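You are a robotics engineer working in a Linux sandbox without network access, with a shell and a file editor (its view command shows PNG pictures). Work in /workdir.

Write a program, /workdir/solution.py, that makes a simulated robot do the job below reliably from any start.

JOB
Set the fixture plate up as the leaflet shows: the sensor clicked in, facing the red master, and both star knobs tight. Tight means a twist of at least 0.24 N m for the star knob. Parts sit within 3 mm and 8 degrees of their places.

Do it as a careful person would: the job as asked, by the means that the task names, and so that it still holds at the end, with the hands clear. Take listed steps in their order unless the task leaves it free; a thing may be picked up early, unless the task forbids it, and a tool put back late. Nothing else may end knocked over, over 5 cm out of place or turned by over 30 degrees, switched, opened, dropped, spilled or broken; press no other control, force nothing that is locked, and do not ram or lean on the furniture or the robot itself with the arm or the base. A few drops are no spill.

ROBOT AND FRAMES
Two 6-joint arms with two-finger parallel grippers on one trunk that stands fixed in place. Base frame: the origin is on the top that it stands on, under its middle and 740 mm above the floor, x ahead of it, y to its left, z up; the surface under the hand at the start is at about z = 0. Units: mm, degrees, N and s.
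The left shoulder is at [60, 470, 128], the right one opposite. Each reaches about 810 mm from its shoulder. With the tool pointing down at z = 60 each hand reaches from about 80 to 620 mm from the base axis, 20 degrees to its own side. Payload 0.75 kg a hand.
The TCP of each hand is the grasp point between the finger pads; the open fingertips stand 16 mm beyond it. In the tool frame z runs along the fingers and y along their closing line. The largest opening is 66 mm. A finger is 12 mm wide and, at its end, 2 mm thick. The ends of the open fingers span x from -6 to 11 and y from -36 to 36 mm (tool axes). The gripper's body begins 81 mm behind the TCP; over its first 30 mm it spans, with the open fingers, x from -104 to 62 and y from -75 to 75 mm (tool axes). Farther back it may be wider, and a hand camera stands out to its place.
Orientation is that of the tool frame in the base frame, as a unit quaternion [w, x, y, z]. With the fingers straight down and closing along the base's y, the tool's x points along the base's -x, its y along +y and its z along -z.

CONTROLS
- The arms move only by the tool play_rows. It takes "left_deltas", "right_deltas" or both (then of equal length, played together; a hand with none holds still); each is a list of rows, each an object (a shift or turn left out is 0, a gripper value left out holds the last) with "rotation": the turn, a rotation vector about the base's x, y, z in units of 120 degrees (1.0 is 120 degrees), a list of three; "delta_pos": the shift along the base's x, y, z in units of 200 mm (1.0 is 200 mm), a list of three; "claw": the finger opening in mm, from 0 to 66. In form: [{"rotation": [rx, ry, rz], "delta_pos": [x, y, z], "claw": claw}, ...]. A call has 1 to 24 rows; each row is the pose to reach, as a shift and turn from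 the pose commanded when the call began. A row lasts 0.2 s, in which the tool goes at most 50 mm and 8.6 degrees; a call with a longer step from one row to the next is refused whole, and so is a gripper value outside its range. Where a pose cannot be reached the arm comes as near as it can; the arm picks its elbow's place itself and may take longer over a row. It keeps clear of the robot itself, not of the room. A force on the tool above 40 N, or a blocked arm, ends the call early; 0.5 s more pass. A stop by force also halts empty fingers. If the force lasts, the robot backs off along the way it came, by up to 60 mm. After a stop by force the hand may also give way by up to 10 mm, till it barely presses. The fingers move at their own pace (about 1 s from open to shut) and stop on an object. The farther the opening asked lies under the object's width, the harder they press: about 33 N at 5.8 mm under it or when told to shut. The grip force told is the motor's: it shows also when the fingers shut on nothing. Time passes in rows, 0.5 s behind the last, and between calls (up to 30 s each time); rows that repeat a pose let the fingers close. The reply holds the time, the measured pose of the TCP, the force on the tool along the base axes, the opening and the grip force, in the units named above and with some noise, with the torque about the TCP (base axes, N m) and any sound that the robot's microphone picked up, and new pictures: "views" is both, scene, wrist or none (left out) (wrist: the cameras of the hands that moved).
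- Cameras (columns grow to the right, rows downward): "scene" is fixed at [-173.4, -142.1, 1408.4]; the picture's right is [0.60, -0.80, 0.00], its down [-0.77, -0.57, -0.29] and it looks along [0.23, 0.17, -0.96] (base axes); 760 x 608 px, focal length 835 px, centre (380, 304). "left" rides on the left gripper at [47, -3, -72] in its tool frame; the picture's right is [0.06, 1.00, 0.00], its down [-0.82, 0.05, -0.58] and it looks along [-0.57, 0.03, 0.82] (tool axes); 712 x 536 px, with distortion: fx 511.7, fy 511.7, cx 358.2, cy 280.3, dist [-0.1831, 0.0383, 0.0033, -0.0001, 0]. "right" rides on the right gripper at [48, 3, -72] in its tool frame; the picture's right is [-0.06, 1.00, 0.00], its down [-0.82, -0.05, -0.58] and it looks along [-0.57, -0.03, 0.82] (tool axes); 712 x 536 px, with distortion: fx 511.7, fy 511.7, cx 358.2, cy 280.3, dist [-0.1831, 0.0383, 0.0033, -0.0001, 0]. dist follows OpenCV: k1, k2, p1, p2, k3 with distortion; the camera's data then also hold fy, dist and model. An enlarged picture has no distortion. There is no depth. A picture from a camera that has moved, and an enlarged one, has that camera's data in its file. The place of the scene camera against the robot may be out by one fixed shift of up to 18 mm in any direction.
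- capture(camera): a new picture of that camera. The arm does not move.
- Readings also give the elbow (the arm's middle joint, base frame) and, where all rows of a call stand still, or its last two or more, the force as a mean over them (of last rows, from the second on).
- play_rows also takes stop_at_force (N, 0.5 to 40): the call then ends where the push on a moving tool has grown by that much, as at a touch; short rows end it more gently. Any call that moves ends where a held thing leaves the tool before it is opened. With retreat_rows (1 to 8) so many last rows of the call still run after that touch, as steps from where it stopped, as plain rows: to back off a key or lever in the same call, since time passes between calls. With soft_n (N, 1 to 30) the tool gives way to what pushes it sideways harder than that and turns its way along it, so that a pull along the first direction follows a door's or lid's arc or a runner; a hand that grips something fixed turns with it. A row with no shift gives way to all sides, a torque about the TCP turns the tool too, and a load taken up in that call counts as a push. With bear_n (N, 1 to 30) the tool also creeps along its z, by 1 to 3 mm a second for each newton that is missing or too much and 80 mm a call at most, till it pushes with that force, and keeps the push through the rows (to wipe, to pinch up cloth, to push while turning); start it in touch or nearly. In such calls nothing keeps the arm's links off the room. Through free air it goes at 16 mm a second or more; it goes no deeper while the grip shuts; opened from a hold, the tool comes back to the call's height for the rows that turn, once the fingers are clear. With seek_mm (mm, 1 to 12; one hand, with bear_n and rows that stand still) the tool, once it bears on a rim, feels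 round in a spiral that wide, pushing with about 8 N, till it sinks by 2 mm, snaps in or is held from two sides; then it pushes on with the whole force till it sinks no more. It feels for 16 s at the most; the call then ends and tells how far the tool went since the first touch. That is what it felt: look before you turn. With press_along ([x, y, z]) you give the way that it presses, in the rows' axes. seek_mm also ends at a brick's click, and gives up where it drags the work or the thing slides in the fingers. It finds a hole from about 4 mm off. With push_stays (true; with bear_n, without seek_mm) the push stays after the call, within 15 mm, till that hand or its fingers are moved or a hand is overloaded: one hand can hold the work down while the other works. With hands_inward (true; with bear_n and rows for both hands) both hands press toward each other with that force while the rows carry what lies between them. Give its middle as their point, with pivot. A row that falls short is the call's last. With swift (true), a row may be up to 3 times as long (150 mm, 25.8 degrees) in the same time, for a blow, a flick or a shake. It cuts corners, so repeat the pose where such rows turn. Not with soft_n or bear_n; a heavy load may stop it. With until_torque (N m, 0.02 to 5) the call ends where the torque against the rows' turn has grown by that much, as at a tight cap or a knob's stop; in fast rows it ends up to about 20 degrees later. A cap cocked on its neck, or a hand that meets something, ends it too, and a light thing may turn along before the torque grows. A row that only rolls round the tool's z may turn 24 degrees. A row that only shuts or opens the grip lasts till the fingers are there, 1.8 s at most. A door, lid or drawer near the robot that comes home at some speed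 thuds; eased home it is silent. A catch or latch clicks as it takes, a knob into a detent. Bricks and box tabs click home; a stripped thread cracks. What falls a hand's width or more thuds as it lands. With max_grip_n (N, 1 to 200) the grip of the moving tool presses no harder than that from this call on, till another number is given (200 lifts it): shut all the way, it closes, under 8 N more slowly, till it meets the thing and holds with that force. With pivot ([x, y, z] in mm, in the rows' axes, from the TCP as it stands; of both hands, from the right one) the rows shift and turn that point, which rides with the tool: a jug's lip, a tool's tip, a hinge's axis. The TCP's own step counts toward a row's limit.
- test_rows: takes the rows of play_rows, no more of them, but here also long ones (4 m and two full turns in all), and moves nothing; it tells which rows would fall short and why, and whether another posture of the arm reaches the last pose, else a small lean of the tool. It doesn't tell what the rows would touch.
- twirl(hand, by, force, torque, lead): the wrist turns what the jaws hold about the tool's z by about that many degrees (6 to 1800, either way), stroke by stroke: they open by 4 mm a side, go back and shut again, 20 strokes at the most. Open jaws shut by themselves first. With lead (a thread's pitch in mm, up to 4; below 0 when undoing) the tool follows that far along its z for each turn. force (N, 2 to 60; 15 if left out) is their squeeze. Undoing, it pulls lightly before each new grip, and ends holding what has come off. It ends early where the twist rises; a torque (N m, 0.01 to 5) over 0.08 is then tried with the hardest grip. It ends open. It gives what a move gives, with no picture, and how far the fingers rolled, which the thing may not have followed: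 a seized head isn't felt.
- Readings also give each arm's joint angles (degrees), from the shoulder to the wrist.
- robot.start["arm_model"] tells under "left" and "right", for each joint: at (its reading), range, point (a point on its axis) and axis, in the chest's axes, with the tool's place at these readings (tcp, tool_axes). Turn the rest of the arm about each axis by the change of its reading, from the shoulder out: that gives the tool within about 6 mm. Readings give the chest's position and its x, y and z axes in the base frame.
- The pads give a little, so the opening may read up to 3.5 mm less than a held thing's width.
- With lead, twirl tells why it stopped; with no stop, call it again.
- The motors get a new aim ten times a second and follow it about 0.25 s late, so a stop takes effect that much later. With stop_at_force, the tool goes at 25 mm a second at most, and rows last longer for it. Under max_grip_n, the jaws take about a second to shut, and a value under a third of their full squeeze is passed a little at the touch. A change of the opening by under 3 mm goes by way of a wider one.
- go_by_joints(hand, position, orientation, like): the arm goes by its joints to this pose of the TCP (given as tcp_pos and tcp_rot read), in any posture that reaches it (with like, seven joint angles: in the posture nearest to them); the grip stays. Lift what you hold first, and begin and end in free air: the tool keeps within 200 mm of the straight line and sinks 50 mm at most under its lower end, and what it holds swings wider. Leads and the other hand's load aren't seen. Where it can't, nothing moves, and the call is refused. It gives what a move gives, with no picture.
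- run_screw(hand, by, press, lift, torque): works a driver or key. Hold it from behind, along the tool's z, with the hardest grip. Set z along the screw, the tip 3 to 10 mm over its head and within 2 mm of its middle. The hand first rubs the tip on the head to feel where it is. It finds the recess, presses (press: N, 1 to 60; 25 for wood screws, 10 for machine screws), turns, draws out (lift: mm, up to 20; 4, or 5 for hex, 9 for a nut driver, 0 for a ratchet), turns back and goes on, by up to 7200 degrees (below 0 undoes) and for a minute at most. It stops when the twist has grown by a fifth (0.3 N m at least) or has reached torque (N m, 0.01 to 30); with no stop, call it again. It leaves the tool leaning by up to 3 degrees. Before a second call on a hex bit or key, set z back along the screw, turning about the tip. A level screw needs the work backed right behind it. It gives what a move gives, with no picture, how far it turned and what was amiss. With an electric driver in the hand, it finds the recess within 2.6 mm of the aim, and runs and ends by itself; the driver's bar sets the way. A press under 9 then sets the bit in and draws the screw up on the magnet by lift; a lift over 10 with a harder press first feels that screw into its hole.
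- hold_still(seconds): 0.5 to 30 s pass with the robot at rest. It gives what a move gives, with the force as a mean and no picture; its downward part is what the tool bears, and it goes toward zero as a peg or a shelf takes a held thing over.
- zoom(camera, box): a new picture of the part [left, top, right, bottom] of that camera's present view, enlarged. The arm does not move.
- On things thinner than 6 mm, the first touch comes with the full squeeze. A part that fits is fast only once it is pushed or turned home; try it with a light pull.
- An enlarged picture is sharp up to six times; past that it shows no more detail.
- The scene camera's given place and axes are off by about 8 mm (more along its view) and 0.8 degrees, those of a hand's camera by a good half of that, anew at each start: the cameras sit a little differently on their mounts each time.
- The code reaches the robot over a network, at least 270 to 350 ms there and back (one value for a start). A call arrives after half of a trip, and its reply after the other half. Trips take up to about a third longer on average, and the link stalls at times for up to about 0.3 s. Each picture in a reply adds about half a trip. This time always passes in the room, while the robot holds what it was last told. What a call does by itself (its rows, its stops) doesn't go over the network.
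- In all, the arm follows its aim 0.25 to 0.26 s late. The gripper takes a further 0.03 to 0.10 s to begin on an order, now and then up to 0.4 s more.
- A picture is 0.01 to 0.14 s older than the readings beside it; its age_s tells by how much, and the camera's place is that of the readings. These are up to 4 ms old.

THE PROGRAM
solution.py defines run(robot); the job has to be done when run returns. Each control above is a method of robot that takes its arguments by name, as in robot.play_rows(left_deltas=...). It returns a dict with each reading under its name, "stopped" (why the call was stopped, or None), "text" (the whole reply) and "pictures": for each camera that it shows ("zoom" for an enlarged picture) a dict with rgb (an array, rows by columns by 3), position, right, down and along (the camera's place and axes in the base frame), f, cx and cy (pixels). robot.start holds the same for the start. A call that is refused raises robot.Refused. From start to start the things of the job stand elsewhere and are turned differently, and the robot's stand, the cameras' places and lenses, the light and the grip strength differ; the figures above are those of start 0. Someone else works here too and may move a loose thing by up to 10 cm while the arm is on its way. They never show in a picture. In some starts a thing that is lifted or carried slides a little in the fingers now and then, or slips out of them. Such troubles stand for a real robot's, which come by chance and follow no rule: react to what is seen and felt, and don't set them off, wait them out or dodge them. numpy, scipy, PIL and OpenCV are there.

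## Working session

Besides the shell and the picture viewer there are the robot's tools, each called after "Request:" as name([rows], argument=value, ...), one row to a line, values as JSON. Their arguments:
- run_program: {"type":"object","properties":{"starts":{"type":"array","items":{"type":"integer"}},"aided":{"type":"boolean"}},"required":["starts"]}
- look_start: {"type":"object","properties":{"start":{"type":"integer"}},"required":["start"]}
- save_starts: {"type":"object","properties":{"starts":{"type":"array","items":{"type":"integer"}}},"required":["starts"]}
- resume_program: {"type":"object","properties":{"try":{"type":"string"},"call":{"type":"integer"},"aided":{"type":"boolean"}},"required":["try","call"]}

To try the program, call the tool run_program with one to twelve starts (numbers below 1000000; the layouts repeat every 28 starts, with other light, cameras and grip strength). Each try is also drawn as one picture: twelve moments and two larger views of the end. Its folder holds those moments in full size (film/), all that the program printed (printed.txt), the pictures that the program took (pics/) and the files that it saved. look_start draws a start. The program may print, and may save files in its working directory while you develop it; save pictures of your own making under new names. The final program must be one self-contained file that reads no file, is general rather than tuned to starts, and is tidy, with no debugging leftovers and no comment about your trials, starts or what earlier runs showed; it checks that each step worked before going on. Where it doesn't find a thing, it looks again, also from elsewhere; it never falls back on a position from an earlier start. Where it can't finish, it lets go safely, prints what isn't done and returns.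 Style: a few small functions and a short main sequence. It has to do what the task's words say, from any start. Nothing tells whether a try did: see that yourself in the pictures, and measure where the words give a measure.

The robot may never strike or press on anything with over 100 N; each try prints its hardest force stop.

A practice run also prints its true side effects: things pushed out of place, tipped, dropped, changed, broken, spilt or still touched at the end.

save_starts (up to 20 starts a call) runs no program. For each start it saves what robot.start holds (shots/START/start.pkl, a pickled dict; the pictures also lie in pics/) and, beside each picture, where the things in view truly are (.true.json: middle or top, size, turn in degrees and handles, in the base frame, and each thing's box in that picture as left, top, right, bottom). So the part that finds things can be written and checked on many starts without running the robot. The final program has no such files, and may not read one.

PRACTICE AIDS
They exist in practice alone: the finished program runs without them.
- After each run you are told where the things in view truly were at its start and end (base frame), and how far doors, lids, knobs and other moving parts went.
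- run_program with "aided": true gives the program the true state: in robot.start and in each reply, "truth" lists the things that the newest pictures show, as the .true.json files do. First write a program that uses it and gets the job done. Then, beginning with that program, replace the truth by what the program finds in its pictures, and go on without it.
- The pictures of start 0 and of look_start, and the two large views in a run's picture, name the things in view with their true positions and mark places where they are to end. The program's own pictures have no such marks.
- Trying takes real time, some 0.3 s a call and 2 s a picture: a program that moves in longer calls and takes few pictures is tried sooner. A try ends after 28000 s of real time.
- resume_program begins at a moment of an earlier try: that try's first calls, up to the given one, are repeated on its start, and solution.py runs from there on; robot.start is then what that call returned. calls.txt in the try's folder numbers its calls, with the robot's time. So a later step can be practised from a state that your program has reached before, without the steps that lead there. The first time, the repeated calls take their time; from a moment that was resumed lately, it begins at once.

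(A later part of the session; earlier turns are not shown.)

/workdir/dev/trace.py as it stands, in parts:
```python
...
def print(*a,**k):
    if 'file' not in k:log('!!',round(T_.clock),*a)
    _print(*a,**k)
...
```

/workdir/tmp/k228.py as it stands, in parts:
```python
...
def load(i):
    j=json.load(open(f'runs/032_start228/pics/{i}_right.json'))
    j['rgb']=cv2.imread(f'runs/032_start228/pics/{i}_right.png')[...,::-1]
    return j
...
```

View /workdir/tmp/pins24.png

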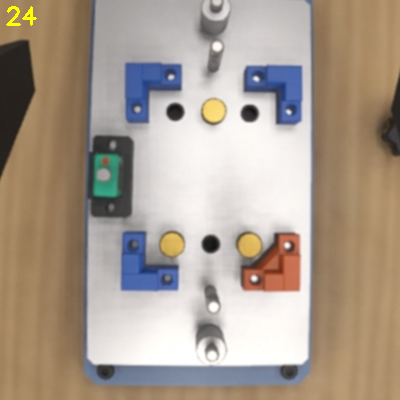

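Request:
run_program(starts=[28000,28001,56002,56003,84006,84007,112011,112012,140016,140021,168026,168027])

```text
start 28000: the program ran to its end; ended at 1546 s after 852 calls; force stops 0; side effects: none; picture: runs/034_start28000/film.png
truly, at the start (base frame, mm): rest pin middle [171.0, 34.0, 12.0], turned 150.0 degrees; rest pin middle [300.0, 328.0, 12.0], turned -37.0 degrees; rest pin middle [421.0, 122.0, 12.0], turned 123.0 degrees; heel post middle [144.0, 332.0, 27.0], turned -8.0 degrees; heel post middle [217.0, 62.0, 27.0], turned 45.0 degrees; orange corner locator middle [365.0, 232.0, 12.0], turned -130.0 degrees; blue corner locator middle [437.0, -42.0, 12.0], turned -150.0 degrees; blue corner locator middle [403.0, 315.0, 12.0], turned 99.0 degrees; blue corner locator middle [470.0, 85.0, 12.0], turned -4.0 degrees; sensor holder middle [219.0, 493.0, 14.0], turned 94.0 degrees; setting master middle [224.0, -361.0, 26.0], turned 18.0 degrees; clamp strap middle [197.0, -159.0, 6.0], turned -86.0 degrees; clamp strap middle [92.0, -111.0, 6.0], turned -46.0 degrees; part sensor middle [252.0, 429.0, 21.0], turned -165.0 degrees; star knob middle [267.0, -183.0, 13.0], turned 6.0 degrees; star knob middle [480.0, -255.0, 13.0], turned 180.0 degrees
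truly, at the end (base frame, mm): heel post middle [300.0, 102.0, 48.0], turned 135.0 degrees; heel post middle [300.0, -102.0, 48.0], turned 136.0 degrees; orange corner locator middle [264.0, 52.0, 44.0], turned -89.0 degrees; blue corner locator middle [337.0, -52.0, 44.0], turned 90.0 degrees; blue corner locator middle [337.0, 52.0, 44.0], turned -180.0 degrees; blue corner locator middle [263.0, -52.0, 44.0], turned 0.0 degrees; sensor holder middle [362.0, 0.0, 46.0], turned -90.0 degrees; setting master middle [300.0, 0.0, 70.0], turned -90.0 degrees; clamp strap middle [300.0, -73.0, 70.0], turned 90.0 degrees; clamp strap middle [301.0, 75.0, 70.0], turned -90.0 degrees; part sensor middle [362.0, 0.0, 59.0], turned -90.0 degrees; star knob middle [300.0, -72.0, 88.0], turned -127.0 degrees; star knob middle [300.0, 72.0, 88.0], turned -125.0 degrees; pin rack middle [230.0, 290.0, 9.0], turned -90.0 degrees
The fixture is set up.

start 28001: the program ran to its end; ended at 1505 s after 836 calls; force stops 0; side effects: none; picture: runs/034_start28001/film.png
truly, at the start (base frame, mm): rest pin middle [312.0, 152.0, 12.0], turned -72.0 degrees; rest pin middle [302.0, 236.0, 12.0], turned -27.0 degrees; rest pin middle [311.0, 114.0, 12.0], turned 124.0 degrees; heel post middle [176.0, 192.0, 27.0], turned -150.0 degrees; heel post middle [407.0, 317.0, 27.0], turned -117.0 degrees; orange corner locator middle [358.0, 203.0, 12.0], turned -88.0 degrees; blue corner locator middle [430.0, 171.0, 12.0], turned 92.0 degrees; blue corner locator middle [173.0, 301.0, 12.0], turned 97.0 degrees; blue corner locator middle [161.0, -57.0, 12.0], turned -136.0 degrees; sensor holder middle [249.0, 368.0, 14.0], turned 128.0 degrees; setting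 master middle [351.0, -465.0, 26.0], turned -40.0 degrees; clamp strap middle [249.0, -324.0, 6.0], turned -92.0 degrees; clamp strap middle [152.0, -265.0, 6.0], turned -50.0 degrees; part sensor middle [145.0, 99.0, 21.0], turned -124.0 degrees; star knob middle [194.0, -191.0, 13.0], turned -70.0 degrees; star knob middle [392.0, -249.0, 13.0], turned -28.0 degrees
truly, at the end (base frame, mm): heel post middle [300.0, -202.0, 48.0], turned -123.0 degrees; heel post middle [300.0, 2.0, 48.0], turned -22.0 degrees; orange corner locator middle [263.0, -48.0, 44.0], turned -89.0 degrees; blue corner locator middle [337.0, -48.0, 44.0], turned -180.0 degrees; blue corner locator middle [337.0, -152.0, 44.0], turned 90.0 degrees; blue corner locator middle [263.0, -152.0, 44.0], turned 0.0 degrees; sensor holder middle [362.0, -100.0, 46.0], turned -90.0 degrees; setting master middle [301.0, -99.0, 70.0], turned -90.0 degrees; clamp strap middle [300.0, -173.0, 70.0], turned 90.0 degrees; clamp strap middle [301.0, -25.0, 70.0], turned -90.0 degrees; part sensor middle [362.0, -100.0, 59.0], turned -90.0 degrees; star knob middle [300.0, -172.0, 88.0], turned 145.0 degrees; star knob middle [300.0, -28.0, 88.0], turned 48.0 degrees; pin rack middle [230.0, 190.0, 9.0], turned -90.0 degrees
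The fixture is set up.

start 56002: the program ran to its end; ended at 1635 s after 904 calls; force stops 0; side effects: none; picture: runs/034_start56002/film.png
truly, at the start (base frame, mm): rest pin middle [214.0, 24.0, 12.0], turned 87.0 degrees; rest pin middle [276.0, 403.0, 12.0], turned 21.0 degrees; rest pin middle [314.0, 355.0, 12.0], turned 103.0 degrees; heel post middle [342.0, 425.0, 27.0], turned 159.0 degrees; heel post middle [395.0, 217.0, 27.0], turned 71.0 degrees; orange corner locator middle [109.0, 360.0, 12.0], turned 180.0 degrees; blue corner locator middle [79.0, 211.0, 12.0], turned 129.0 degrees; blue corner locator middle [110.0, 28.0, 12.0], turned -149.0 degrees; blue corner locator middle [404.0, 360.0, 12.0], turned 54.0 degrees; sensor holder middle [441.0, 256.0, 14.0], turned 179.0 degrees; setting master middle [68.0, -308.0, 26.0], turned 0.0 degrees; clamp strap middle [164.0, -207.0, 6.0], turned -142.0 degrees; clamp strap middle [446.0, -348.0, 6.0], turned -90.0 degrees; part sensor middle [427.0, -44.0, 21.0], turned -132.0 degrees; star knob middle [361.0, -179.0, 13.0], turned -130.0 degrees; star knob middle [413.0, 65.0, 13.0], turned 169.0 degrees
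truly, at the end (base frame, mm): heel post middle [300.0, 102.0, 48.0], turned -113.0 degrees; heel post middle [300.0, -102.0, 48.0], turned 117.0 degrees; orange corner locator middle [263.0, 52.0, 44.0], turned -91.0 degrees; blue corner locator middle [336.0, -52.0, 44.0], turned 90.0 degrees; blue corner locator middle [263.0, -52.0, 44.0], turned 0.0 degrees; blue corner locator middle [337.0, 52.0, 44.0], turned 180.0 degrees; sensor holder middle [362.0, 0.0, 46.0], turned -90.0 degrees; setting master middle [299.0, 0.0, 70.0], turned -90.0 degrees; clamp strap middle [301.0, 75.0, 70.0], turned -87.0 degrees; clamp strap middle [300.0, -74.0, 70.0], turned 90.0 degrees; part sensor middle [362.0, 0.0, 59.0], turned -90.0 degrees; star knob middle [300.0, -72.0, 88.0], turned 106.0 degrees; star knob middle [300.0, 72.0, 88.0], turned 108.0 degrees; pin rack middle [230.0, 290.0, 9.0], turned -90.0 degrees
Step 2: the orange corner locator has slid too far in the fingers.
The fixture is set up.

start 56003: the program ran to its end; ended at 1761 s after 1016 calls; force stops 1, the hardest at 42 N; side effects: none; picture: runs/034_start56003/film.png
truly, at the start (base frame, mm): rest pin middle [409.0, 198.0, 12.0], turned -130.0 degrees; rest pin middle [192.0, 488.0, 12.0], turned -101.0 degrees; rest pin middle [153.0, 55.0, 12.0], turned -104.0 degrees; heel post middle [242.0, 211.0, 12.0], turned 7.0 degrees; heel post middle [205.0, 112.0, 27.0], turned 118.0 degrees; orange corner locator middle [105.0, 78.0, 12.0], turned -142.0 degrees; blue corner locator middle [459.0, 5.0, 12.0], turned 124.0 degrees; blue corner locator middle [343.0, 323.0, 12.0], turned 137.0 degrees; blue corner locator middle [405.0, 483.0, 12.0], turned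 119.0 degrees; sensor holder middle [76.0, 325.0, 14.0], turned -33.0 degrees; setting master middle [523.0, -201.0, 26.0], turned 144.0 degrees; clamp strap middle [268.0, -131.0, 6.0], turned 6.0 degrees; clamp strap middle [223.0, -319.0, 6.0], turned -96.0 degrees; part sensor middle [294.0, 210.0, 21.0], turned -95.0 degrees; star knob middle [394.0, -151.0, 13.0], turned 51.0 degrees; star knob middle [26.0, -238.0, 13.0], turned -101.0 degrees
truly, at the end (base frame, mm): heel post middle [300.0, -52.0, 48.0], turned 93.0 degrees; heel post middle [300.0, 152.0, 48.0], turned -153.0 degrees; orange corner locator middle [263.0, 102.0, 44.0], turned -90.0 degrees; blue corner locator middle [337.0, 101.0, 44.0], turned -180.0 degrees; blue corner locator middle [336.0, -2.0, 44.0], turned 90.0 degrees; blue corner locator middle [263.0, -2.0, 44.0], turned 0.0 degrees; sensor holder middle [362.0, 50.0, 46.0], turned -90.0 degrees; setting master middle [300.0, 49.0, 70.0], turned -91.0 degrees; clamp strap middle [300.0, -24.0, 70.0], turned 90.0 degrees; clamp strap middle [300.0, 123.0, 70.0], turned -90.0 degrees; part sensor middle [362.0, 50.0, 59.0], turned -90.0 degrees; star knob middle [300.0, -22.0, 88.0], turned -70.0 degrees; star knob middle [300.0, 122.0, 88.0], turned -2.0 degrees; pin rack middle [241.0, 342.0, 9.0], turned -87.0 degrees
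Step 1: the rest pin is not seen where it was.
Step 6: the right arm finds no way to [305.  55. 124.].
Step 7: the right arm was stopped: stopped in row 1 (right hand): the force on the tool passed its limit at 42 N (the readings are from after the stop); the commanded pose is now the measured one.
The fixture is set up.

start 84006: the program ran to its end; ended at 1772 s after 940 calls; force stops 0; side effects: none; picture: runs/034_start84006/film.png
truly, at the start (base frame, mm): rest pin middle [219.0, 68.0, 12.0], turned 57.0 degrees; rest pin middle [399.0, 307.0, 12.0], turned -60.0 degrees; rest pin middle [457.0, 289.0, 12.0], turned 112.0 degrees; heel post middle [73.0, 98.0, 27.0], turned -15.0 degrees; heel post middle [277.0, 149.0, 27.0], turned 142.0 degrees; orange corner locator middle [236.0, 439.0, 12.0], turned -156.0 degrees; blue corner locator middle [207.0, 148.0, 12.0], turned -171.0 degrees; blue corner locator middle [386.0, 216.0, 12.0], turned 84.0 degrees; blue corner locator middle [467.0, 93.0, 12.0], turned -166.0 degrees; sensor holder middle [361.0, 415.0, 14.0], turned 69.0 degrees; setting master middle [410.0, -266.0, 26.0], turned -69.0 degrees; clamp strap middle [418.0, -145.0, 6.0], turned -132.0 degrees; clamp strap middle [279.0, -327.0, 6.0], turned 68.0 degrees; part sensor middle [405.0, 43.0, 21.0], turned 51.0 degrees; star knob middle [164.0, 91.0, 13.0], turned 108.0 degrees; star knob middle [409.0, -61.0, 13.0], turned 68.0 degrees
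truly, at the end (base frame, mm): heel post middle [300.0, -101.0, 48.0], turned -74.0 degrees; heel post middle [300.0, 102.0, 48.0], turned -45.0 degrees; orange corner locator middle [264.0, 52.0, 44.0], turned -89.0 degrees; blue corner locator middle [336.0, -52.0, 44.0], turned 90.0 degrees; blue corner locator middle [337.0, 52.0, 44.0], turned 179.0 degrees; blue corner locator middle [263.0, -52.0, 44.0], turned 0.0 degrees; sensor holder middle [362.0, 0.0, 46.0], turned -90.0 degrees; setting master middle [300.0, 1.0, 70.0], turned -90.0 degrees; clamp strap middle [300.0, -74.0, 70.0], turned 91.0 degrees; clamp strap middle [301.0, 75.0, 70.0], turned -90.0 degrees; part sensor middle [362.0, 0.0, 59.0], turned -90.0 degrees; star knob middle [300.0, 72.0, 88.0], turned 172.0 degrees; star knob middle [300.0, -72.0, 88.0], turned 109.0 degrees; pin rack middle [230.0, 290.0, 9.0], turned -90.0 degrees
Step 1: the rest pin has slid too far in the fingers.
Step 1: the rest pin is not seen where it was.
The fixture is set up.

start 84007: the program ran to its end; ended at 1598 s after 924 calls; force stops 0; side effects: none; picture: runs/034_start84007/film.png
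truly, at the start (base frame, mm): rest pin middle [430.0, 320.0, 12.0], turned 154.0 degrees; rest pin middle [268.0, 187.0, 12.0], turned 15.0 degrees; rest pin middle [355.0, 448.0, 12.0], turned 172.0 degrees; heel post middle [216.0, 65.0, 27.0], turned 180.0 degrees; heel post middle [209.0, 144.0, 27.0], turned 160.0 degrees; orange corner locator middle [130.0, 122.0, 12.0], turned -48.0 degrees; blue corner locator middle [129.0, 27.0, 12.0], turned 97.0 degrees; blue corner locator middle [274.0, 434.0, 12.0], turned -61.0 degrees; blue corner locator middle [155.0, 267.0, 12.0], turned -143.0 degrees; sensor holder middle [320.0, 343.0, 14.0], turned -157.0 degrees; setting master middle [478.0, -282.0, 26.0], turned -76.0 degrees; clamp strap middle [114.0, -263.0, 6.0], turned -173.0 degrees; clamp strap middle [432.0, 95.0, 6.0], turned 51.0 degrees; part sensor middle [211.0, -12.0, 21.0], turned 132.0 degrees; star knob middle [198.0, -311.0, 13.0], turned -137.0 degrees; star knob middle [298.0, -248.0, 13.0], turned 88.0 degrees
truly, at the end (base frame, mm): heel post middle [300.0, -102.0, 48.0], turned -88.0 degrees; heel post middle [300.0, 102.0, 48.0], turned -111.0 degrees; orange corner locator middle [264.0, 52.0, 44.0], turned -90.0 degrees; blue corner locator middle [263.0, -52.0, 44.0], turned 0.0 degrees; blue corner locator middle [337.0, -52.0, 44.0], turned 90.0 degrees; blue corner locator middle [337.0, 51.0, 44.0], turned -180.0 degrees; sensor holder middle [362.0, 0.0, 46.0], turned -90.0 degrees; setting master middle [300.0, 0.0, 70.0], turned -91.0 degrees; clamp strap middle [301.0, -73.0, 70.0], turned 90.0 degrees; clamp strap middle [300.0, 74.0, 70.0], turned -89.0 degrees; part sensor middle [362.0, 0.0, 59.0], turned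 -90.0 degrees; star knob middle [300.0, 72.0, 88.0], turned -69.0 degrees; star knob middle [300.0, -72.0, 88.0], turned -77.0 degrees; pin rack middle [230.0, 290.0, 9.0], turned -90.0 degrees
Step 5: the heel post has slid too far in the fingers.
The fixture is set up.

start 112011: the program ran to its end; ended at 1497 s after 861 calls; force stops 0; side effects: none; picture: runs/034_start112011/film.png
truly, at the start (base frame, mm): rest pin middle [78.0, 236.0, 12.0], turned -87.0 degrees; rest pin middle [128.0, 79.0, 12.0], turned -177.0 degrees; rest pin middle [335.0, 586.0, 12.0], turned 24.0 degrees; heel post middle [68.0, 296.0, 27.0], turned 121.0 degrees; orange corner locator middle [52.0, 97.0, 12.0], turned 98.0 degrees; blue corner locator middle [352.0, 209.0, 12.0], turned 125.0 degrees; blue corner locator middle [272.0, 413.0, 12.0], turned -34.0 degrees; blue corner locator middle [136.0, 207.0, 12.0], turned 142.0 degrees; sensor holder middle [350.0, 319.0, 14.0], turned 35.0 degrees; setting master middle [360.0, -116.0, 26.0], turned -103.0 degrees; clamp strap middle [129.0, -21.0, 6.0], turned 134.0 degrees; clamp strap middle [248.0, -108.0, 6.0], turned 87.0 degrees; part sensor middle [357.0, 69.0, 21.0], turned 96.0 degrees; star knob middle [150.0, -131.0, 13.0], turned -23.0 degrees; star knob middle [22.0, -202.0, 13.0], turned -158.0 degrees; pin rack middle [180.0, 390.0, 9.0], turned -90.0 degrees
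truly, at the end (base frame, mm): heel post middle [250.0, -2.0, 48.0], turned -60.0 degrees; heel post middle [250.0, 202.0, 48.0], turned 66.0 degrees; orange corner locator middle [214.0, 152.0, 44.0], turned -89.0 degrees; blue corner locator middle [287.0, 152.0, 44.0], turned 180.0 degrees; blue corner locator middle [213.0, 48.0, 44.0], turned 0.0 degrees; blue corner locator middle [287.0, 48.0, 44.0], turned 90.0 degrees; sensor holder middle [312.0, 100.0, 46.0], turned -90.0 degrees; setting master middle [251.0, 101.0, 70.0], turned -90.0 degrees; clamp strap middle [250.0, 174.0, 70.0], turned -90.0 degrees; clamp strap middle [249.0, 26.0, 70.0], turned 90.0 degrees; part sensor middle [312.0, 100.0, 59.0], turned -90.0 degrees; star knob middle [250.0, 28.0, 88.0], turned 176.0 degrees; star knob middle [250.0, 172.0, 88.0], turned -62.0 degrees; pin rack middle [180.0, 390.0, 9.0], turned -90.0 degrees; leaflet middle [555.0, 141.0, 133.0], turned -89.0 degrees
Step 2: the fingers shut to 36.6 mm on the blue corner locator.
The fixture is set up.

start 112012: the program ran to its end; ended at 1582 s after 879 calls; force stops 0; side effects: none; picture: runs/034_start112012/film.png
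truly, at the start (base frame, mm): rest pin middle [107.0, 286.0, 12.0], turned -176.0 degrees; rest pin middle [140.0, 53.0, 12.0], turned -121.0 degrees; rest pin middle [458.0, 340.0, 12.0], turned -110.0 degrees; heel post middle [289.0, 313.0, 27.0], turned -95.0 degrees; heel post middle [116.0, 172.0, 27.0], turned 126.0 degrees; orange corner locator middle [409.0, 1.0, 12.0], turned 102.0 degrees; blue corner locator middle [202.0, 112.0, 12.0], turned -143.0 degrees; blue corner locator middle [401.0, 470.0, 12.0], turned -26.0 degrees; blue corner locator middle [322.0, 208.0, 12.0], turned 86.0 degrees; sensor holder middle [397.0, 347.0, 14.0], turned 84.0 degrees; setting master middle [102.0, -247.0, 26.0], turned -93.0 degrees; clamp strap middle [175.0, -363.0, 6.0], turned -147.0 degrees; clamp strap middle [146.0, -20.0, 6.0], turned -48.0 degrees; part sensor middle [165.0, 309.0, 21.0], turned -131.0 degrees; star knob middle [261.0, -188.0, 13.0], turned -125.0 degrees; star knob middle [395.0, -165.0, 13.0], turned 6.0 degrees
truly, at the end (base frame, mm): heel post middle [300.0, 102.0, 48.0], turned -1.0 degrees; heel post middle [300.0, -102.0, 48.0], turned -146.0 degrees; orange corner locator middle [263.0, 52.0, 44.0], turned -89.0 degrees; blue corner locator middle [336.0, -51.0, 44.0], turned 90.0 degrees; blue corner locator middle [263.0, -52.0, 44.0], turned 0.0 degrees; blue corner locator middle [337.0, 52.0, 44.0], turned 180.0 degrees; sensor holder middle [362.0, 0.0, 46.0], turned -90.0 degrees; setting master middle [300.0, 1.0, 70.0], turned -90.0 degrees; clamp strap middle [300.0, -73.0, 70.0], turned 90.0 degrees; clamp strap middle [301.0, 74.0, 70.0], turned -90.0 degrees; part sensor middle [362.0, 0.0, 59.0], turned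 -90.0 degrees; star knob middle [300.0, 72.0, 88.0], turned -10.0 degrees; star knob middle [300.0, -72.0, 88.0], turned 170.0 degrees; pin rack middle [230.0, 290.0, 9.0], turned -90.0 degrees
The fixture is set up.

start 140016: the program ran to its end; ended at 1695 s after 924 calls; force stops 1, the hardest at 40 N; side effects: none; picture: runs/034_start140016/film.png
truly, at the start (base frame, mm): rest pin middle [394.0, 164.0, 12.0], turned -12.0 degrees; rest pin middle [452.0, 424.0, 12.0], turned -147.0 degrees; rest pin middle [431.0, 180.0, 12.0], turned 50.0 degrees; heel post middle [367.0, 248.0, 27.0], turned -78.0 degrees; heel post middle [150.0, 167.0, 27.0], turned -127.0 degrees; orange corner locator middle [400.0, -133.0, 12.0], turned 151.0 degrees; blue corner locator middle [90.0, 12.0, 12.0], turned -95.0 degrees; blue corner locator middle [297.0, 457.0, 12.0], turned 136.0 degrees; blue corner locator middle [75.0, 250.0, 12.0], turned -37.0 degrees; sensor holder middle [320.0, 370.0, 14.0], turned 21.0 degrees; setting master middle [400.0, -265.0, 26.0], turned -112.0 degrees; clamp strap middle [408.0, -434.0, 6.0], turned 40.0 degrees; clamp strap middle [192.0, -286.0, 6.0], turned -7.0 degrees; part sensor middle [162.0, 324.0, 21.0], turned 93.0 degrees; star knob middle [168.0, -76.0, 13.0], turned 128.0 degrees; star knob middle [142.0, -176.0, 13.0], turned -97.0 degrees
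truly, at the end (base frame, mm): heel post middle [300.0, -102.0, 48.0], turned 11.0 degrees; heel post middle [300.0, 102.0, 48.0], turned -40.0 degrees; orange corner locator middle [264.0, 52.0, 44.0], turned -89.0 degrees; blue corner locator middle [337.0, -51.0, 44.0], turned 90.0 degrees; blue corner locator middle [264.0, -51.0, 44.0], turned 0.0 degrees; blue corner locator middle [337.0, 52.0, 44.0], turned -180.0 degrees; sensor holder middle [362.0, 0.0, 46.0], turned -90.0 degrees; setting master middle [301.0, 1.0, 70.0], turned -90.0 degrees; clamp strap middle [300.0, 75.0, 70.0], turned -89.0 degrees; clamp strap middle [300.0, -73.0, 70.0], turned 90.0 degrees; part sensor middle [362.0, 0.0, 59.0], turned -90.0 degrees; star knob middle [300.0, -72.0, 88.0], turned -70.0 degrees; star knob middle [300.0, 72.0, 88.0], turned -16.0 degrees; pin rack middle [230.0, 290.0, 9.0], turned -90.0 degrees
Step 6: the master is not seen where it was.
Step 8: the right arm was stopped: stopped in row 1 (right hand): the force on the tool passed its limit at 40 N (the readings are from after the stop); the commanded pose is now the measured one.
The fixture is set up.

start 140021: the program ran to its end; ended at 1688 s after 883 calls; force stops 0; side effects: none; picture: runs/034_start140021/film.png
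truly, at the start (base frame, mm): rest pin middle [319.0, 345.0, 12.0], turned -62.0 degrees; rest pin middle [110.0, 246.0, 12.0], turned -19.0 degrees; rest pin middle [400.0, 395.0, 12.0], turned 163.0 degrees; heel post middle [314.0, 435.0, 27.0], turned -37.0 degrees; heel post middle [437.0, 144.0, 27.0], turned 67.0 degrees; orange corner locator middle [154.0, 112.0, 12.0], turned 148.0 degrees; blue corner locator middle [477.0, 22.0, 12.0], turned 101.0 degrees; blue corner locator middle [193.0, 219.0, 12.0], turned 68.0 degrees; blue corner locator middle [438.0, 443.0, 12.0], turned -68.0 degrees; sensor holder middle [408.0, 274.0, 14.0], turned 68.0 degrees; setting master middle [26.0, -151.0, 26.0], turned -73.0 degrees; clamp strap middle [122.0, -329.0, 6.0], turned 52.0 degrees; clamp strap middle [109.0, -15.0, 6.0], turned 98.0 degrees; part sensor middle [332.0, 256.0, 21.0], turned 126.0 degrees; star knob middle [268.0, -168.0, 13.0], turned 120.0 degrees; star knob middle [405.0, 21.0, 13.0], turned 167.0 degrees
truly, at the end (base frame, mm): heel post middle [300.0, 202.0, 48.0], turned 57.0 degrees; heel post middle [300.0, -2.0, 48.0], turned 161.0 degrees; orange corner locator middle [263.0, 152.0, 44.0], turned -92.0 degrees; blue corner locator middle [337.0, 152.0, 44.0], turned 180.0 degrees; blue corner locator middle [337.0, 48.0, 44.0], turned 90.0 degrees; blue corner locator middle [263.0, 48.0, 44.0], turned 0.0 degrees; sensor holder middle [362.0, 100.0, 46.0], turned -90.0 degrees; setting master middle [300.0, 100.0, 70.0], turned -89.0 degrees; clamp strap middle [300.0, 26.0, 70.0], turned 89.0 degrees; clamp strap middle [301.0, 173.0, 70.0], turned -90.0 degrees; part sensor middle [362.0, 100.0, 59.0], turned -90.0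 degrees; star knob middle [300.0, 28.0, 88.0], turned 150.0 degrees; star knob middle [300.0, 172.0, 88.0], turned 115.0 degrees; pin rack middle [230.0, 390.0, 9.0], turned -90.0 degrees
The fixture is set up.

start 168026: the program ran to its end; ended at 1735 s after 1053 calls; force stops 0; side effects: none; picture: runs/034_start168026/film.png
truly, at the start (base frame, mm): rest pin middle [464.0, 298.0, 12.0], turned 17.0 degrees; rest pin middle [194.0, -30.0, 12.0], turned -109.0 degrees; rest pin middle [520.0, 310.0, 12.0], turned -143.0 degrees; heel post middle [9.0, 181.0, 27.0], turned -7.0 degrees; heel post middle [448.0, 67.0, 27.0], turned 110.0 degrees; orange corner locator middle [217.0, 433.0, 12.0], turned -159.0 degrees; blue corner locator middle [389.0, 178.0, 12.0], turned 114.0 degrees; blue corner locator middle [159.0, 376.0, 12.0], turned -79.0 degrees; blue corner locator middle [117.0, 123.0, 12.0], turned 84.0 degrees; sensor holder middle [301.0, 296.0, 14.0], turned -6.0 degrees; setting master middle [437.0, -317.0, 26.0], turned 167.0 degrees; clamp strap middle [61.0, -136.0, 6.0], turned 50.0 degrees; clamp strap middle [244.0, -337.0, 6.0], turned 149.0 degrees; part sensor middle [215.0, 30.0, 21.0], turned 47.0 degrees; star knob middle [181.0, -249.0, 13.0], turned 129.0 degrees; star knob middle [167.0, -142.0, 13.0], turned -64.0 degrees
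truly, at the end (base frame, mm): heel post middle [300.0, 102.0, 48.0], turned 79.0 degrees; heel post middle [300.0, -102.0, 48.0], turned 101.0 degrees; orange corner locator middle [263.0, 52.0, 44.0], turned -90.0 degrees; blue corner locator middle [337.0, 52.0, 44.0], turned 180.0 degrees; blue corner locator middle [263.0, -52.0, 44.0], turned 0.0 degrees; blue corner locator middle [337.0, -52.0, 44.0], turned 90.0 degrees; sensor holder middle [362.0, 0.0, 46.0], turned -90.0 degrees; setting master middle [300.0, -1.0, 70.0], turned -90.0 degrees; clamp strap middle [301.0, 75.0, 70.0], turned -90.0 degrees; clamp strap middle [300.0, -73.0, 70.0], turned 90.0 degrees; part sensor middle [362.0, 0.0, 59.0], turned -90.0 degrees; star knob middle [300.0, 72.0, 88.0], turned -131.0 degrees; star knob middle [300.0, -72.0, 88.0], turned 171.0 degrees; pin rack middle [230.0, 290.0, 9.0], turned -90.0 degrees
Step 2: the blue corner locator is not seen where it was.
Step 6: the right arm finds no way to [298.   4. 125.].
The fixture is set up.

start 168027: the program ran to its end; ended at 1651 s after 912 calls; force stops 0; side effects: none; picture: runs/034_start168027/film.png
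truly, at the start (base frame, mm): rest pin middle [553.0, 249.0, 12.0], turned 133.0 degrees; rest pin middle [167.0, 42.0, 12.0], turned -142.0 degrees; rest pin middle [275.0, 158.0, 12.0], turned 95.0 degrees; heel post middle [61.0, 253.0, 27.0], turned -144.0 degrees; heel post middle [440.0, 116.0, 27.0], turned -107.0 degrees; orange corner locator middle [155.0, 184.0, 12.0], turned 70.0 degrees; blue corner locator middle [449.0, 50.0, 12.0], turned 59.0 degrees; blue corner locator middle [317.0, 437.0, 12.0], turned -168.0 degrees; blue corner locator middle [380.0, 427.0, 12.0], turned -66.0 degrees; sensor holder middle [331.0, 320.0, 14.0], turned 152.0 degrees; setting master middle [377.0, -358.0, 26.0], turned 5.0 degrees; clamp strap middle [404.0, -85.0, 6.0], turned 81.0 degrees; clamp strap middle [154.0, -224.0, 6.0], turned 75.0 degrees; part sensor middle [41.0, 198.0, 21.0], turned 38.0 degrees; star knob middle [322.0, -225.0, 13.0], turned 129.0 degrees; leaflet middle [595.0, -3.0, 133.0], turned -91.0 degrees
truly, at the end (base frame, mm): heel post middle [300.0, -102.0, 48.0], turned -48.0 degrees; heel post middle [300.0, 102.0, 48.0], turned -15.0 degrees; orange corner locator middle [263.0, 52.0, 44.0], turned -89.0 degrees; blue corner locator middle [337.0, -52.0, 44.0], turned 90.0 degrees; blue corner locator middle [263.0, -52.0, 44.0], turned 0.0 degrees; blue corner locator middle [337.0, 52.0, 44.0], turned -180.0 degrees; sensor holder middle [362.0, 1.0, 46.0], turned -90.0 degrees; setting master middle [300.0, 1.0, 70.0], turned -90.0 degrees; clamp strap middle [300.0, 74.0, 70.0], turned -89.0 degrees; clamp strap middle [300.0, -73.0, 70.0], turned 90.0 degrees; part sensor middle [362.0, 1.0, 59.0], turned -89.0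 degrees; star knob middle [300.0, -72.0, 88.0], turned -8.0 degrees; star knob middle [300.0, 72.0, 88.0], turned 171.0 degrees; pin rack middle [230.0, 290.0, 9.0], turned -90.0 degrees
Step 2: the blue corner locator is not seen where it was.
Step 7: no arm could bring a clamp strap to its seat from where it was.
The fixture is set up.
```

```bash
cd /workdir && cat > tmp/tailpics.py <<'E'
import cv2, json, glob, os, sys, numpy as np
run,a,b,out=sys.argv[1],int(sys.argv[2]),int(sys.argv[3]),sys.argv[4]
fs=sorted(glob.glob(f'runs/{run}/pics/*.png'),key=lambda f:int(os.path.basename(f).split('_')[0]))[a:b or None]
ims=[]
for f in fs:
    j=json.load(open(f[:-3]+'json')); n=os.path.basename(f)[:-4]
    print(n,np.round(j['position']).astype(int),end='; ')
    im=cv2.resize(cv2.imread(f),(320,241)); cv2.putText(im,n,(5,20),0,0.6,(0,255,255),2); ims.append(im)
ims+=[0*ims[0]]*(-len(ims)%5)
cv2.imwrite(out,np.vstack([np.hstack(ims[k:k+5]) for k in range(0,len(ims),5)])); print()
E
python3 tmp/tailpics.py 034_start56003 -30 -10 tmp/t1.png; python3 tmp/tailpics.py 034_start140016 -15 0 tmp/t2.png
```

```text
752_left [319 104 366]; 754_left [324 105 452]; 757_right [ 228 -140  150]; 759_right [ 234 -135  123]; 777_right [306 -76 174]; 791_right [305 -80 209]; 796_right [ 230 -345  149]; 798_right [ 232 -334  130]; 811_right [ 246 -281  146]; 813_right [ 243 -279  119]; 830_right [104 -37 106]; 845_left [146  24 144]; 847_left [149  23 118]; 868_left [296  80 194]; 882_left [298  80 211]; 884_left [312  37 444]; 888_left [237 185 424]; 891_right [ 351 -144  147]; 893_right [ 359 -142  125]; 910_right [353  -9 179]; 
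747_right [128 -87 125]; 764_right [350 -62 186]; 789_right [ 68   2 152]; 791_right [ 70  -4 132]; 811_right [350 -61 187]; 863_right [353 -86 231]; 868_right [  97 -198  151]; 870_right [ 100 -197  125]; 886_right [ 65   1 111]; 904_left [ 56   0 146]; 906_left [ 58  -6 128]; 921_left [298  22 190]; 979_left [269  34 227]; 981_left [200  77 447]; 983_left [268 106 363]; 
```

View /workdir/tmp/t1.png

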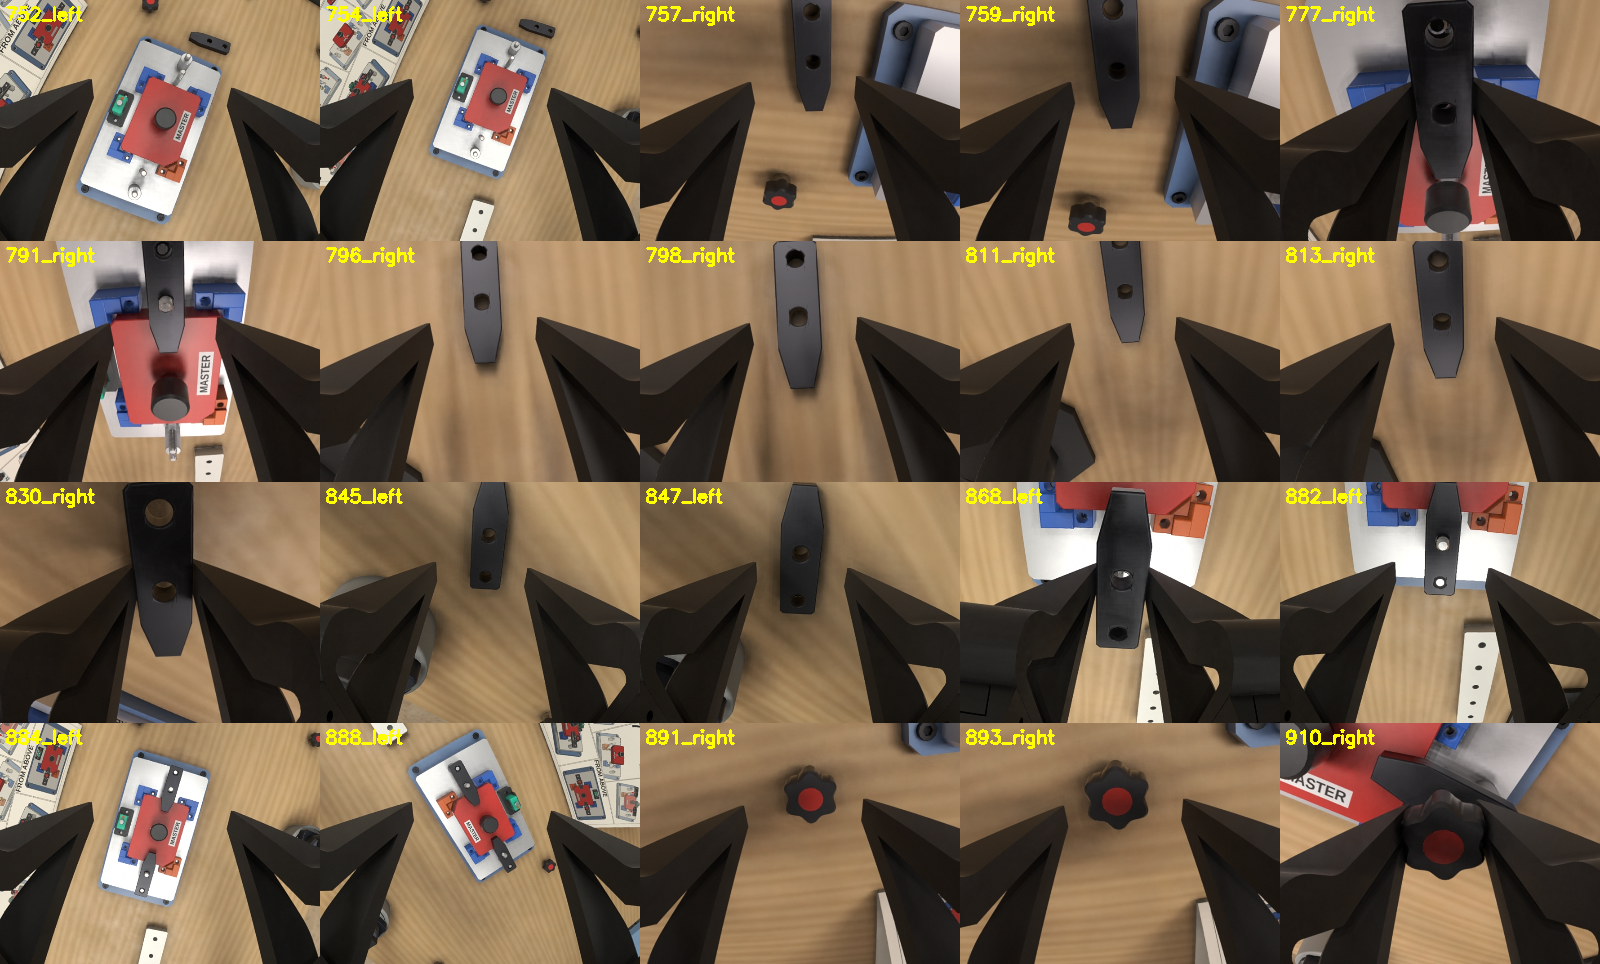

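View /workdir/tmp/t2.png

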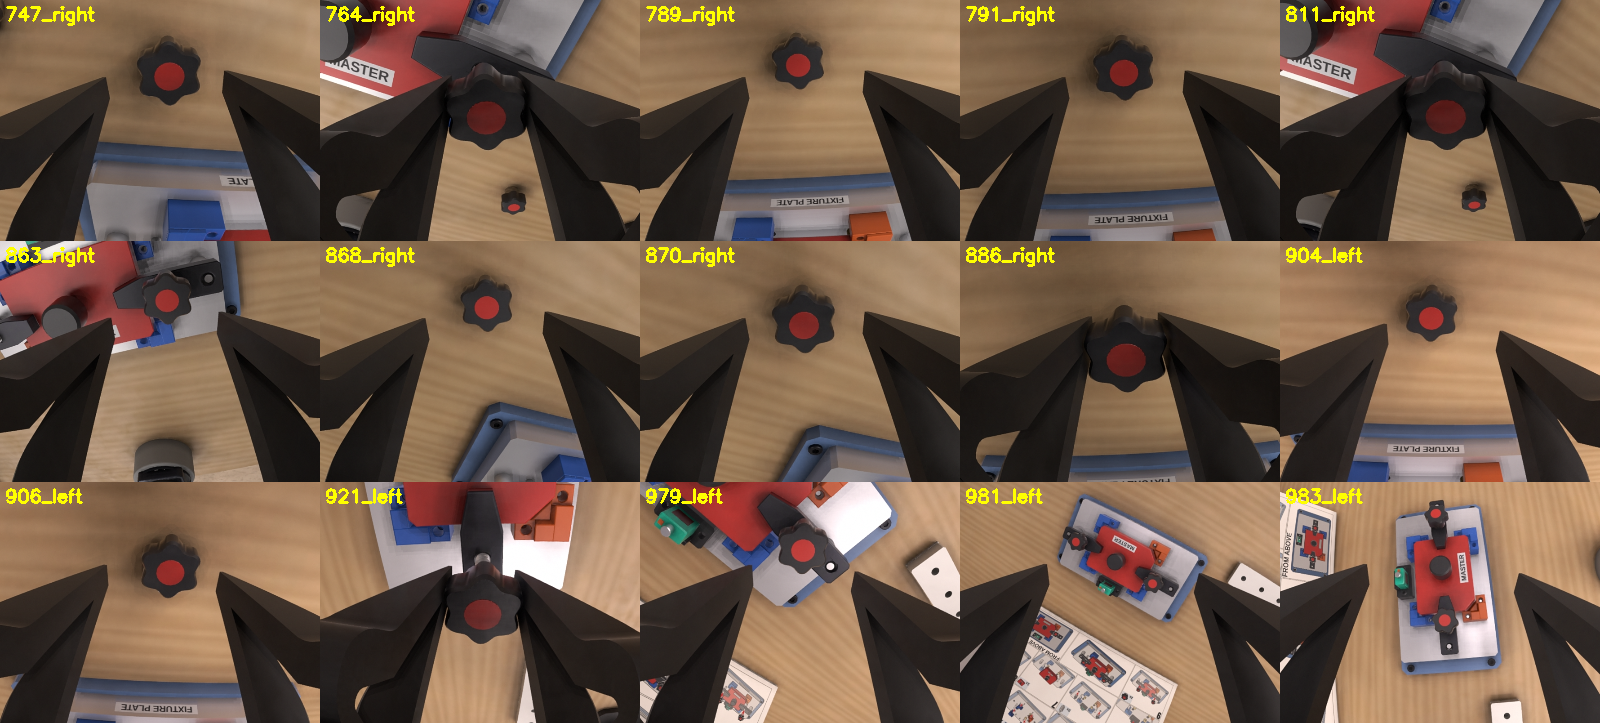

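```bash
cd /workdir && cat dev/trace.py | head -70; ls runs/028_start*/ -d | head -3; f=$(ls -d runs/028_start*/ | head -1); ls $f | head; grep -n "start_thread" -r $f --include=*.txt | head -4
```

```text
import pickle,time,re,traceback,sys
np.set_printoptions(precision=1,suppress=True,linewidth=200)
class T_: log=None;n=0;ctx=[];room=None;clock=0;calls=0;goal=None;views=[]
def _f(a):
    if isinstance(a,np.ndarray):return '['+' '.join(f'{x:.1f}' for x in a.ravel())+']'
    if isinstance(a,float):return f'{a:.2f}'
    if isinstance(a,str) and '\n' in a:return ' | '.join(l for l in a.split('\n') if not re.match(r'(left_|right_|chest|clock|(left|right) joints allow)',l))
    return str(a)
def save_view(view,items=()):
    T_.n+=1;cv2.imwrite(f'v{T_.n:03d}.png',np.ascontiguousarray(view.rgb[...,::-1]))
    pickle.dump(dict(pose=view.pose,f=view.f,centre=view.centre,blind=cv2.imencode('.png',view.blind)[1],wood=view.arm.wood,tool=view.arm.tool,opening=view.opening,
        items=[(next((k.name for k in KINDS_BY_CLARITY if k.shape is sh),'plate'),T) for sh,T in items]),open(f'v{T_.n:03d}.pkl','wb'))
    return T_.n
def log(*a,view=None,items=()):
    if T_.log is None:T_.log=open('log.txt','w')
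    s=' '.join(map(_f,a))
    if view is not None:s+=f' #{save_view(view,items)}'
    print(s,file=T_.log,flush=True)
def safely(f_,/,*a,**k):
    try:f_(*a,**k)
    except Exception as e:log('TRACE ERROR',repr(e))
def wrapf(name,before=None,after=None,owner=None):
    f=getattr(owner,name) if owner else globals()[name]
    def g(*a,**k):
        T_.ctx.append(name)
        try:
            if before:safely(before,*a,**k)
            r=f(*a,**k)
            if after:safely(after,r,*a,**k)
            return r
        finally:T_.ctx.pop()
    setattr(owner,name,g) if owner else globals().__setitem__(name,g)
def state(room):
    seats=[s for st in STEPS for k,s in st]
    return dict(plate=room.plate,errors=[a.errors for a in room.arms],wood=[a.wood for a in room.arms],joints=[a.joints for a in room.arms],leaf=next((at for sh,at in room.fixed if sh is LEAFLET),None),
        parts=[(p.kind.name,p.pose,None if p.seat is None else next(i for i,s in enumerate(seats) if s is p.seat)) for p in room.parts])
def dump(room,views,name):
    pickle.dump(dict(state(room),start=dict(room.arms[0].robot.start),
      views=[dict(jpg=cv2.imencode('.png',v.rgb)[1],hand=v.arm.hand,joints=v.joints,opening=v.opening,f=v.f,centre=v.centre,border=cv2.imencode('.png',v.border)[1]) for v in views]),open(name,'wb'))
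def _call(r,arm,control,**k):
    T_.clock=r.get('clock',0);T_.calls+=1;force=np.array(r[arm.hand+'_contact_force']);c=T_.ctx[-2] if len(T_.ctx)>1 else ''
    opts={a:b for a,b in k.items() if not a.endswith('deltas') and a not in('press_along','views','hand')}
    rel=difference(arm.tool,T_.goal) if T_.goal is not None else ()
    if opts or r['stopped'] or 'heard' in r['text'] or 'out of reach' in r['text']:log(' ',round(T_.clock),control,opts,*rel,'F',force,*(['T',float(r[arm.hand+'_ft_torque'][2])] if 'turn_knob' in T_.ctx else []),'w',arm.width,'q6',arm.joints[5],r['stopped'],r['text'])
wrapf('call',after=_call,owner=Arm)
def _pr(r,arm,readings,*a,**k):
    if not k:
        by,spin=difference(arm.read,readings[-1])
        if norm(by)>30 or norm(spin)>6:log('  short',by,spin,arm.joints,r['text'])
wrapf('play_readings',after=_pr,owner=Arm)
def _fc(r,shape,start,strays,view,*a,**k):
    c=T_.ctx[-2];at=T_.goal if c=='plate_in' and T_.goal is not None else start@shift(*shape.middle)
    log(' ',c,r.score,r.samples,*difference(r.pose@inverse(start)@at,at),view=view,items=[(shape,r.pose)])
wrapf('fit_close',after=_fc)
def _fe(r,shape,start,views,*a,**k):
    c=T_.ctx[-2] if len(T_.ctx)>1 else ''
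    if c=='sight':log('   alike',r.score)
    if c=='find_where_lost':log('   lost?',r.score,r.samples)
    if c=='check_step':T_.chk.append(f'{r.score:.2f}/{r.samples}')
wrapf('fit_edges',after=_fe)
def _cs(*a):T_.chk=[]
wrapf('check_step',before=_cs,after=lambda r,*a:log('check',*T_.chk))
for n in('sight','measure_load','plate_in','check_seated'):wrapf(n)
def _co(room,m):
    T_.goal=None;log('==',round(T_.clock),m.part.kind.name,m.arm.hand,'final' if m.final else 'STOP',m.cost,m.start[:3,3],round(lean(m.start)),'>',m.end[:3,3],round(lean(m.end)),'tilt',round(180-lean(m.start@m.hold)),round(180-lean(m.end@m.hold)),'w',m.width)
wrapf('carry_out',before=_co)
def _lu(r,*a):T_.goal=r
def _lu0(room,m):T_.goal=m.end@m.hold
wrapf('line_up',before=_lu0,after=_lu)
runs/028_start146/
runs/028_start148/
runs/028_start153/
calls.txt
film.png
log.txt
printed.txt
s01.pkl
s02.pkl
s03.pkl
s04.pkl
s05.pkl
s06.pkl
```

```bash
cd /workdir && sed -n 71,100p dev/trace.py | cut -c1-200; grep -A14 -m1 "star knob .* final" runs/028_start146/log.txt | cut -c1-170
```

```text
wrapf('withdraw',before=lambda *a:setattr(T_,'wd',[]),after=lambda r,arm,s,w:log('  withdraw',max(T_.wd),*difference(arm.tool,moved(s,w))[:1]))
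wrapf('play',after=lambda r,arm,tools,*a,**k:T_.ctx[-2:-1]==['withdraw'] and T_.wd.append(round(float(norm((arm.tool-tools[-1])[:2,3])),1)),owner=Arm)
wrapf('creep',after=lambda r,arm,goal,*a,**k:log('  creep',*difference(arm.tool,goal)))
wrapf('take',after=lambda r,room,m:log('  took',m.arm.width,m.arm.load.width))
wrapf('may_go_to',after=lambda r,a,T,o:log('  may',r,round(180-lean(T)),round(heading(T)),T[:3,3],o),owner=Arm);wrapf('start_thread');wrapf('turn_knob');wrapf('drag_clear',before=lambda *a:log('drag_c
T_.ni=0;T_.ns=0
def _id0(room,views,cells,least):
    T_.ni+=1;T_.miss=room.missing();T_.t=time.process_time();dump(room,views,'views.pkl' if T_.ni==1 else f'views{T_.ni}.pkl')
def _id(r,room,views,cells,least):
    log('identify',T_.ni,round(T_.clock),least,len(views),'views',round(time.process_time()-T_.t),'s',*[p.kind.name.split()[-1]+(' NONE' if p.pose is None else f'{_f(p.middle)}{lean(p.pose):.0f}') for
wrapf('identify',before=_id0,after=_id)
def _bm(room,*a):
    T_.ns+=1;pickle.dump(state(room),open(f's{T_.ns:02d}.pkl','wb'))
wrapf('best_move',before=_bm)
_print=print
def print(*a,**k):
    if 'file' not in k:log('!!',round(T_.clock),*a)
    _print(*a,**k)
_run=run
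def run(robot):
    t=time.time()
    try:_run(robot)
    except Exception:log(traceback.format_exc().replace('\n','\r'));raise
    finally:log('end',round(T_.clock),'s sim',T_.calls,'calls',round(time.time()-t),'s real',round(time.process_time()),'cpu')
== 1299 star knob right final 0.05 [405.5 -63.3 0.0] 0 > [297.3 -73.3 76.0] 0 tilt 0 0 w 28
  sight 0.62 98 [0.4 -0.1 1.0] [0.1 -0.2 -0.3] #83
  sight 0.57 117 [0.1 -0.1 0.1] [-0.0 -0.0 0.4] #84
  creep [-0.2 -0.1 -2.2] [-0.4 0.4 -0.3]
  withdraw 2.30 [-0.3 -0.2 -0.7]
  took 27.00 27.00
  measure_load 0.54 63 [0.2 0.3 -0.0] [0.4 -0.9 0.1] #85
  plate_in 0.50 244 [-0.1 -0.2 -0.1] [0.1 -0.2 0.6] #86
  creep [0.6 0.8 -1.0] [0.9 -0.7 -0.1]
  1343 play_rows {'bear_n': 4} [0.6 0.8 8.5] [0.9 -0.7 -0.1] F [3.6 7.7 7.8] w 27.00 q6 -149.49 None 
  1347 play_rows {'bear_n': 4, 'until_torque': 0.3} [-0.5 1.4 7.2] [1.3 -1.0 59.4] F [2.5 4.9 6.1] w 27.00 q6 151.22 None 
  1350 play_rows {'bear_n': 4} [-0.6 1.4 7.4] [1.2 -0.7 59.2] F [3.9 6.7 -9.1] w 27.00 q6 151.30 None 
  1352 play_rows {'max_grip_n': 200} [-2.8 -3.1 7.6] [0.5 0.7 58.6] F [-2.0 -2.4 -1.8] w 44.10 q6 151.80 None 
  creep [-0.1 -1.5 -0.3] [-0.9 0.4 0.4]
  1360 play_rows {'max_grip_n': 12} [0.5 1.0 5.6] [-0.7 -0.6 -1.7] F [-2.3 -5.6 2.7] T 0.01 w 27.60 q6 -147.51 None 
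```

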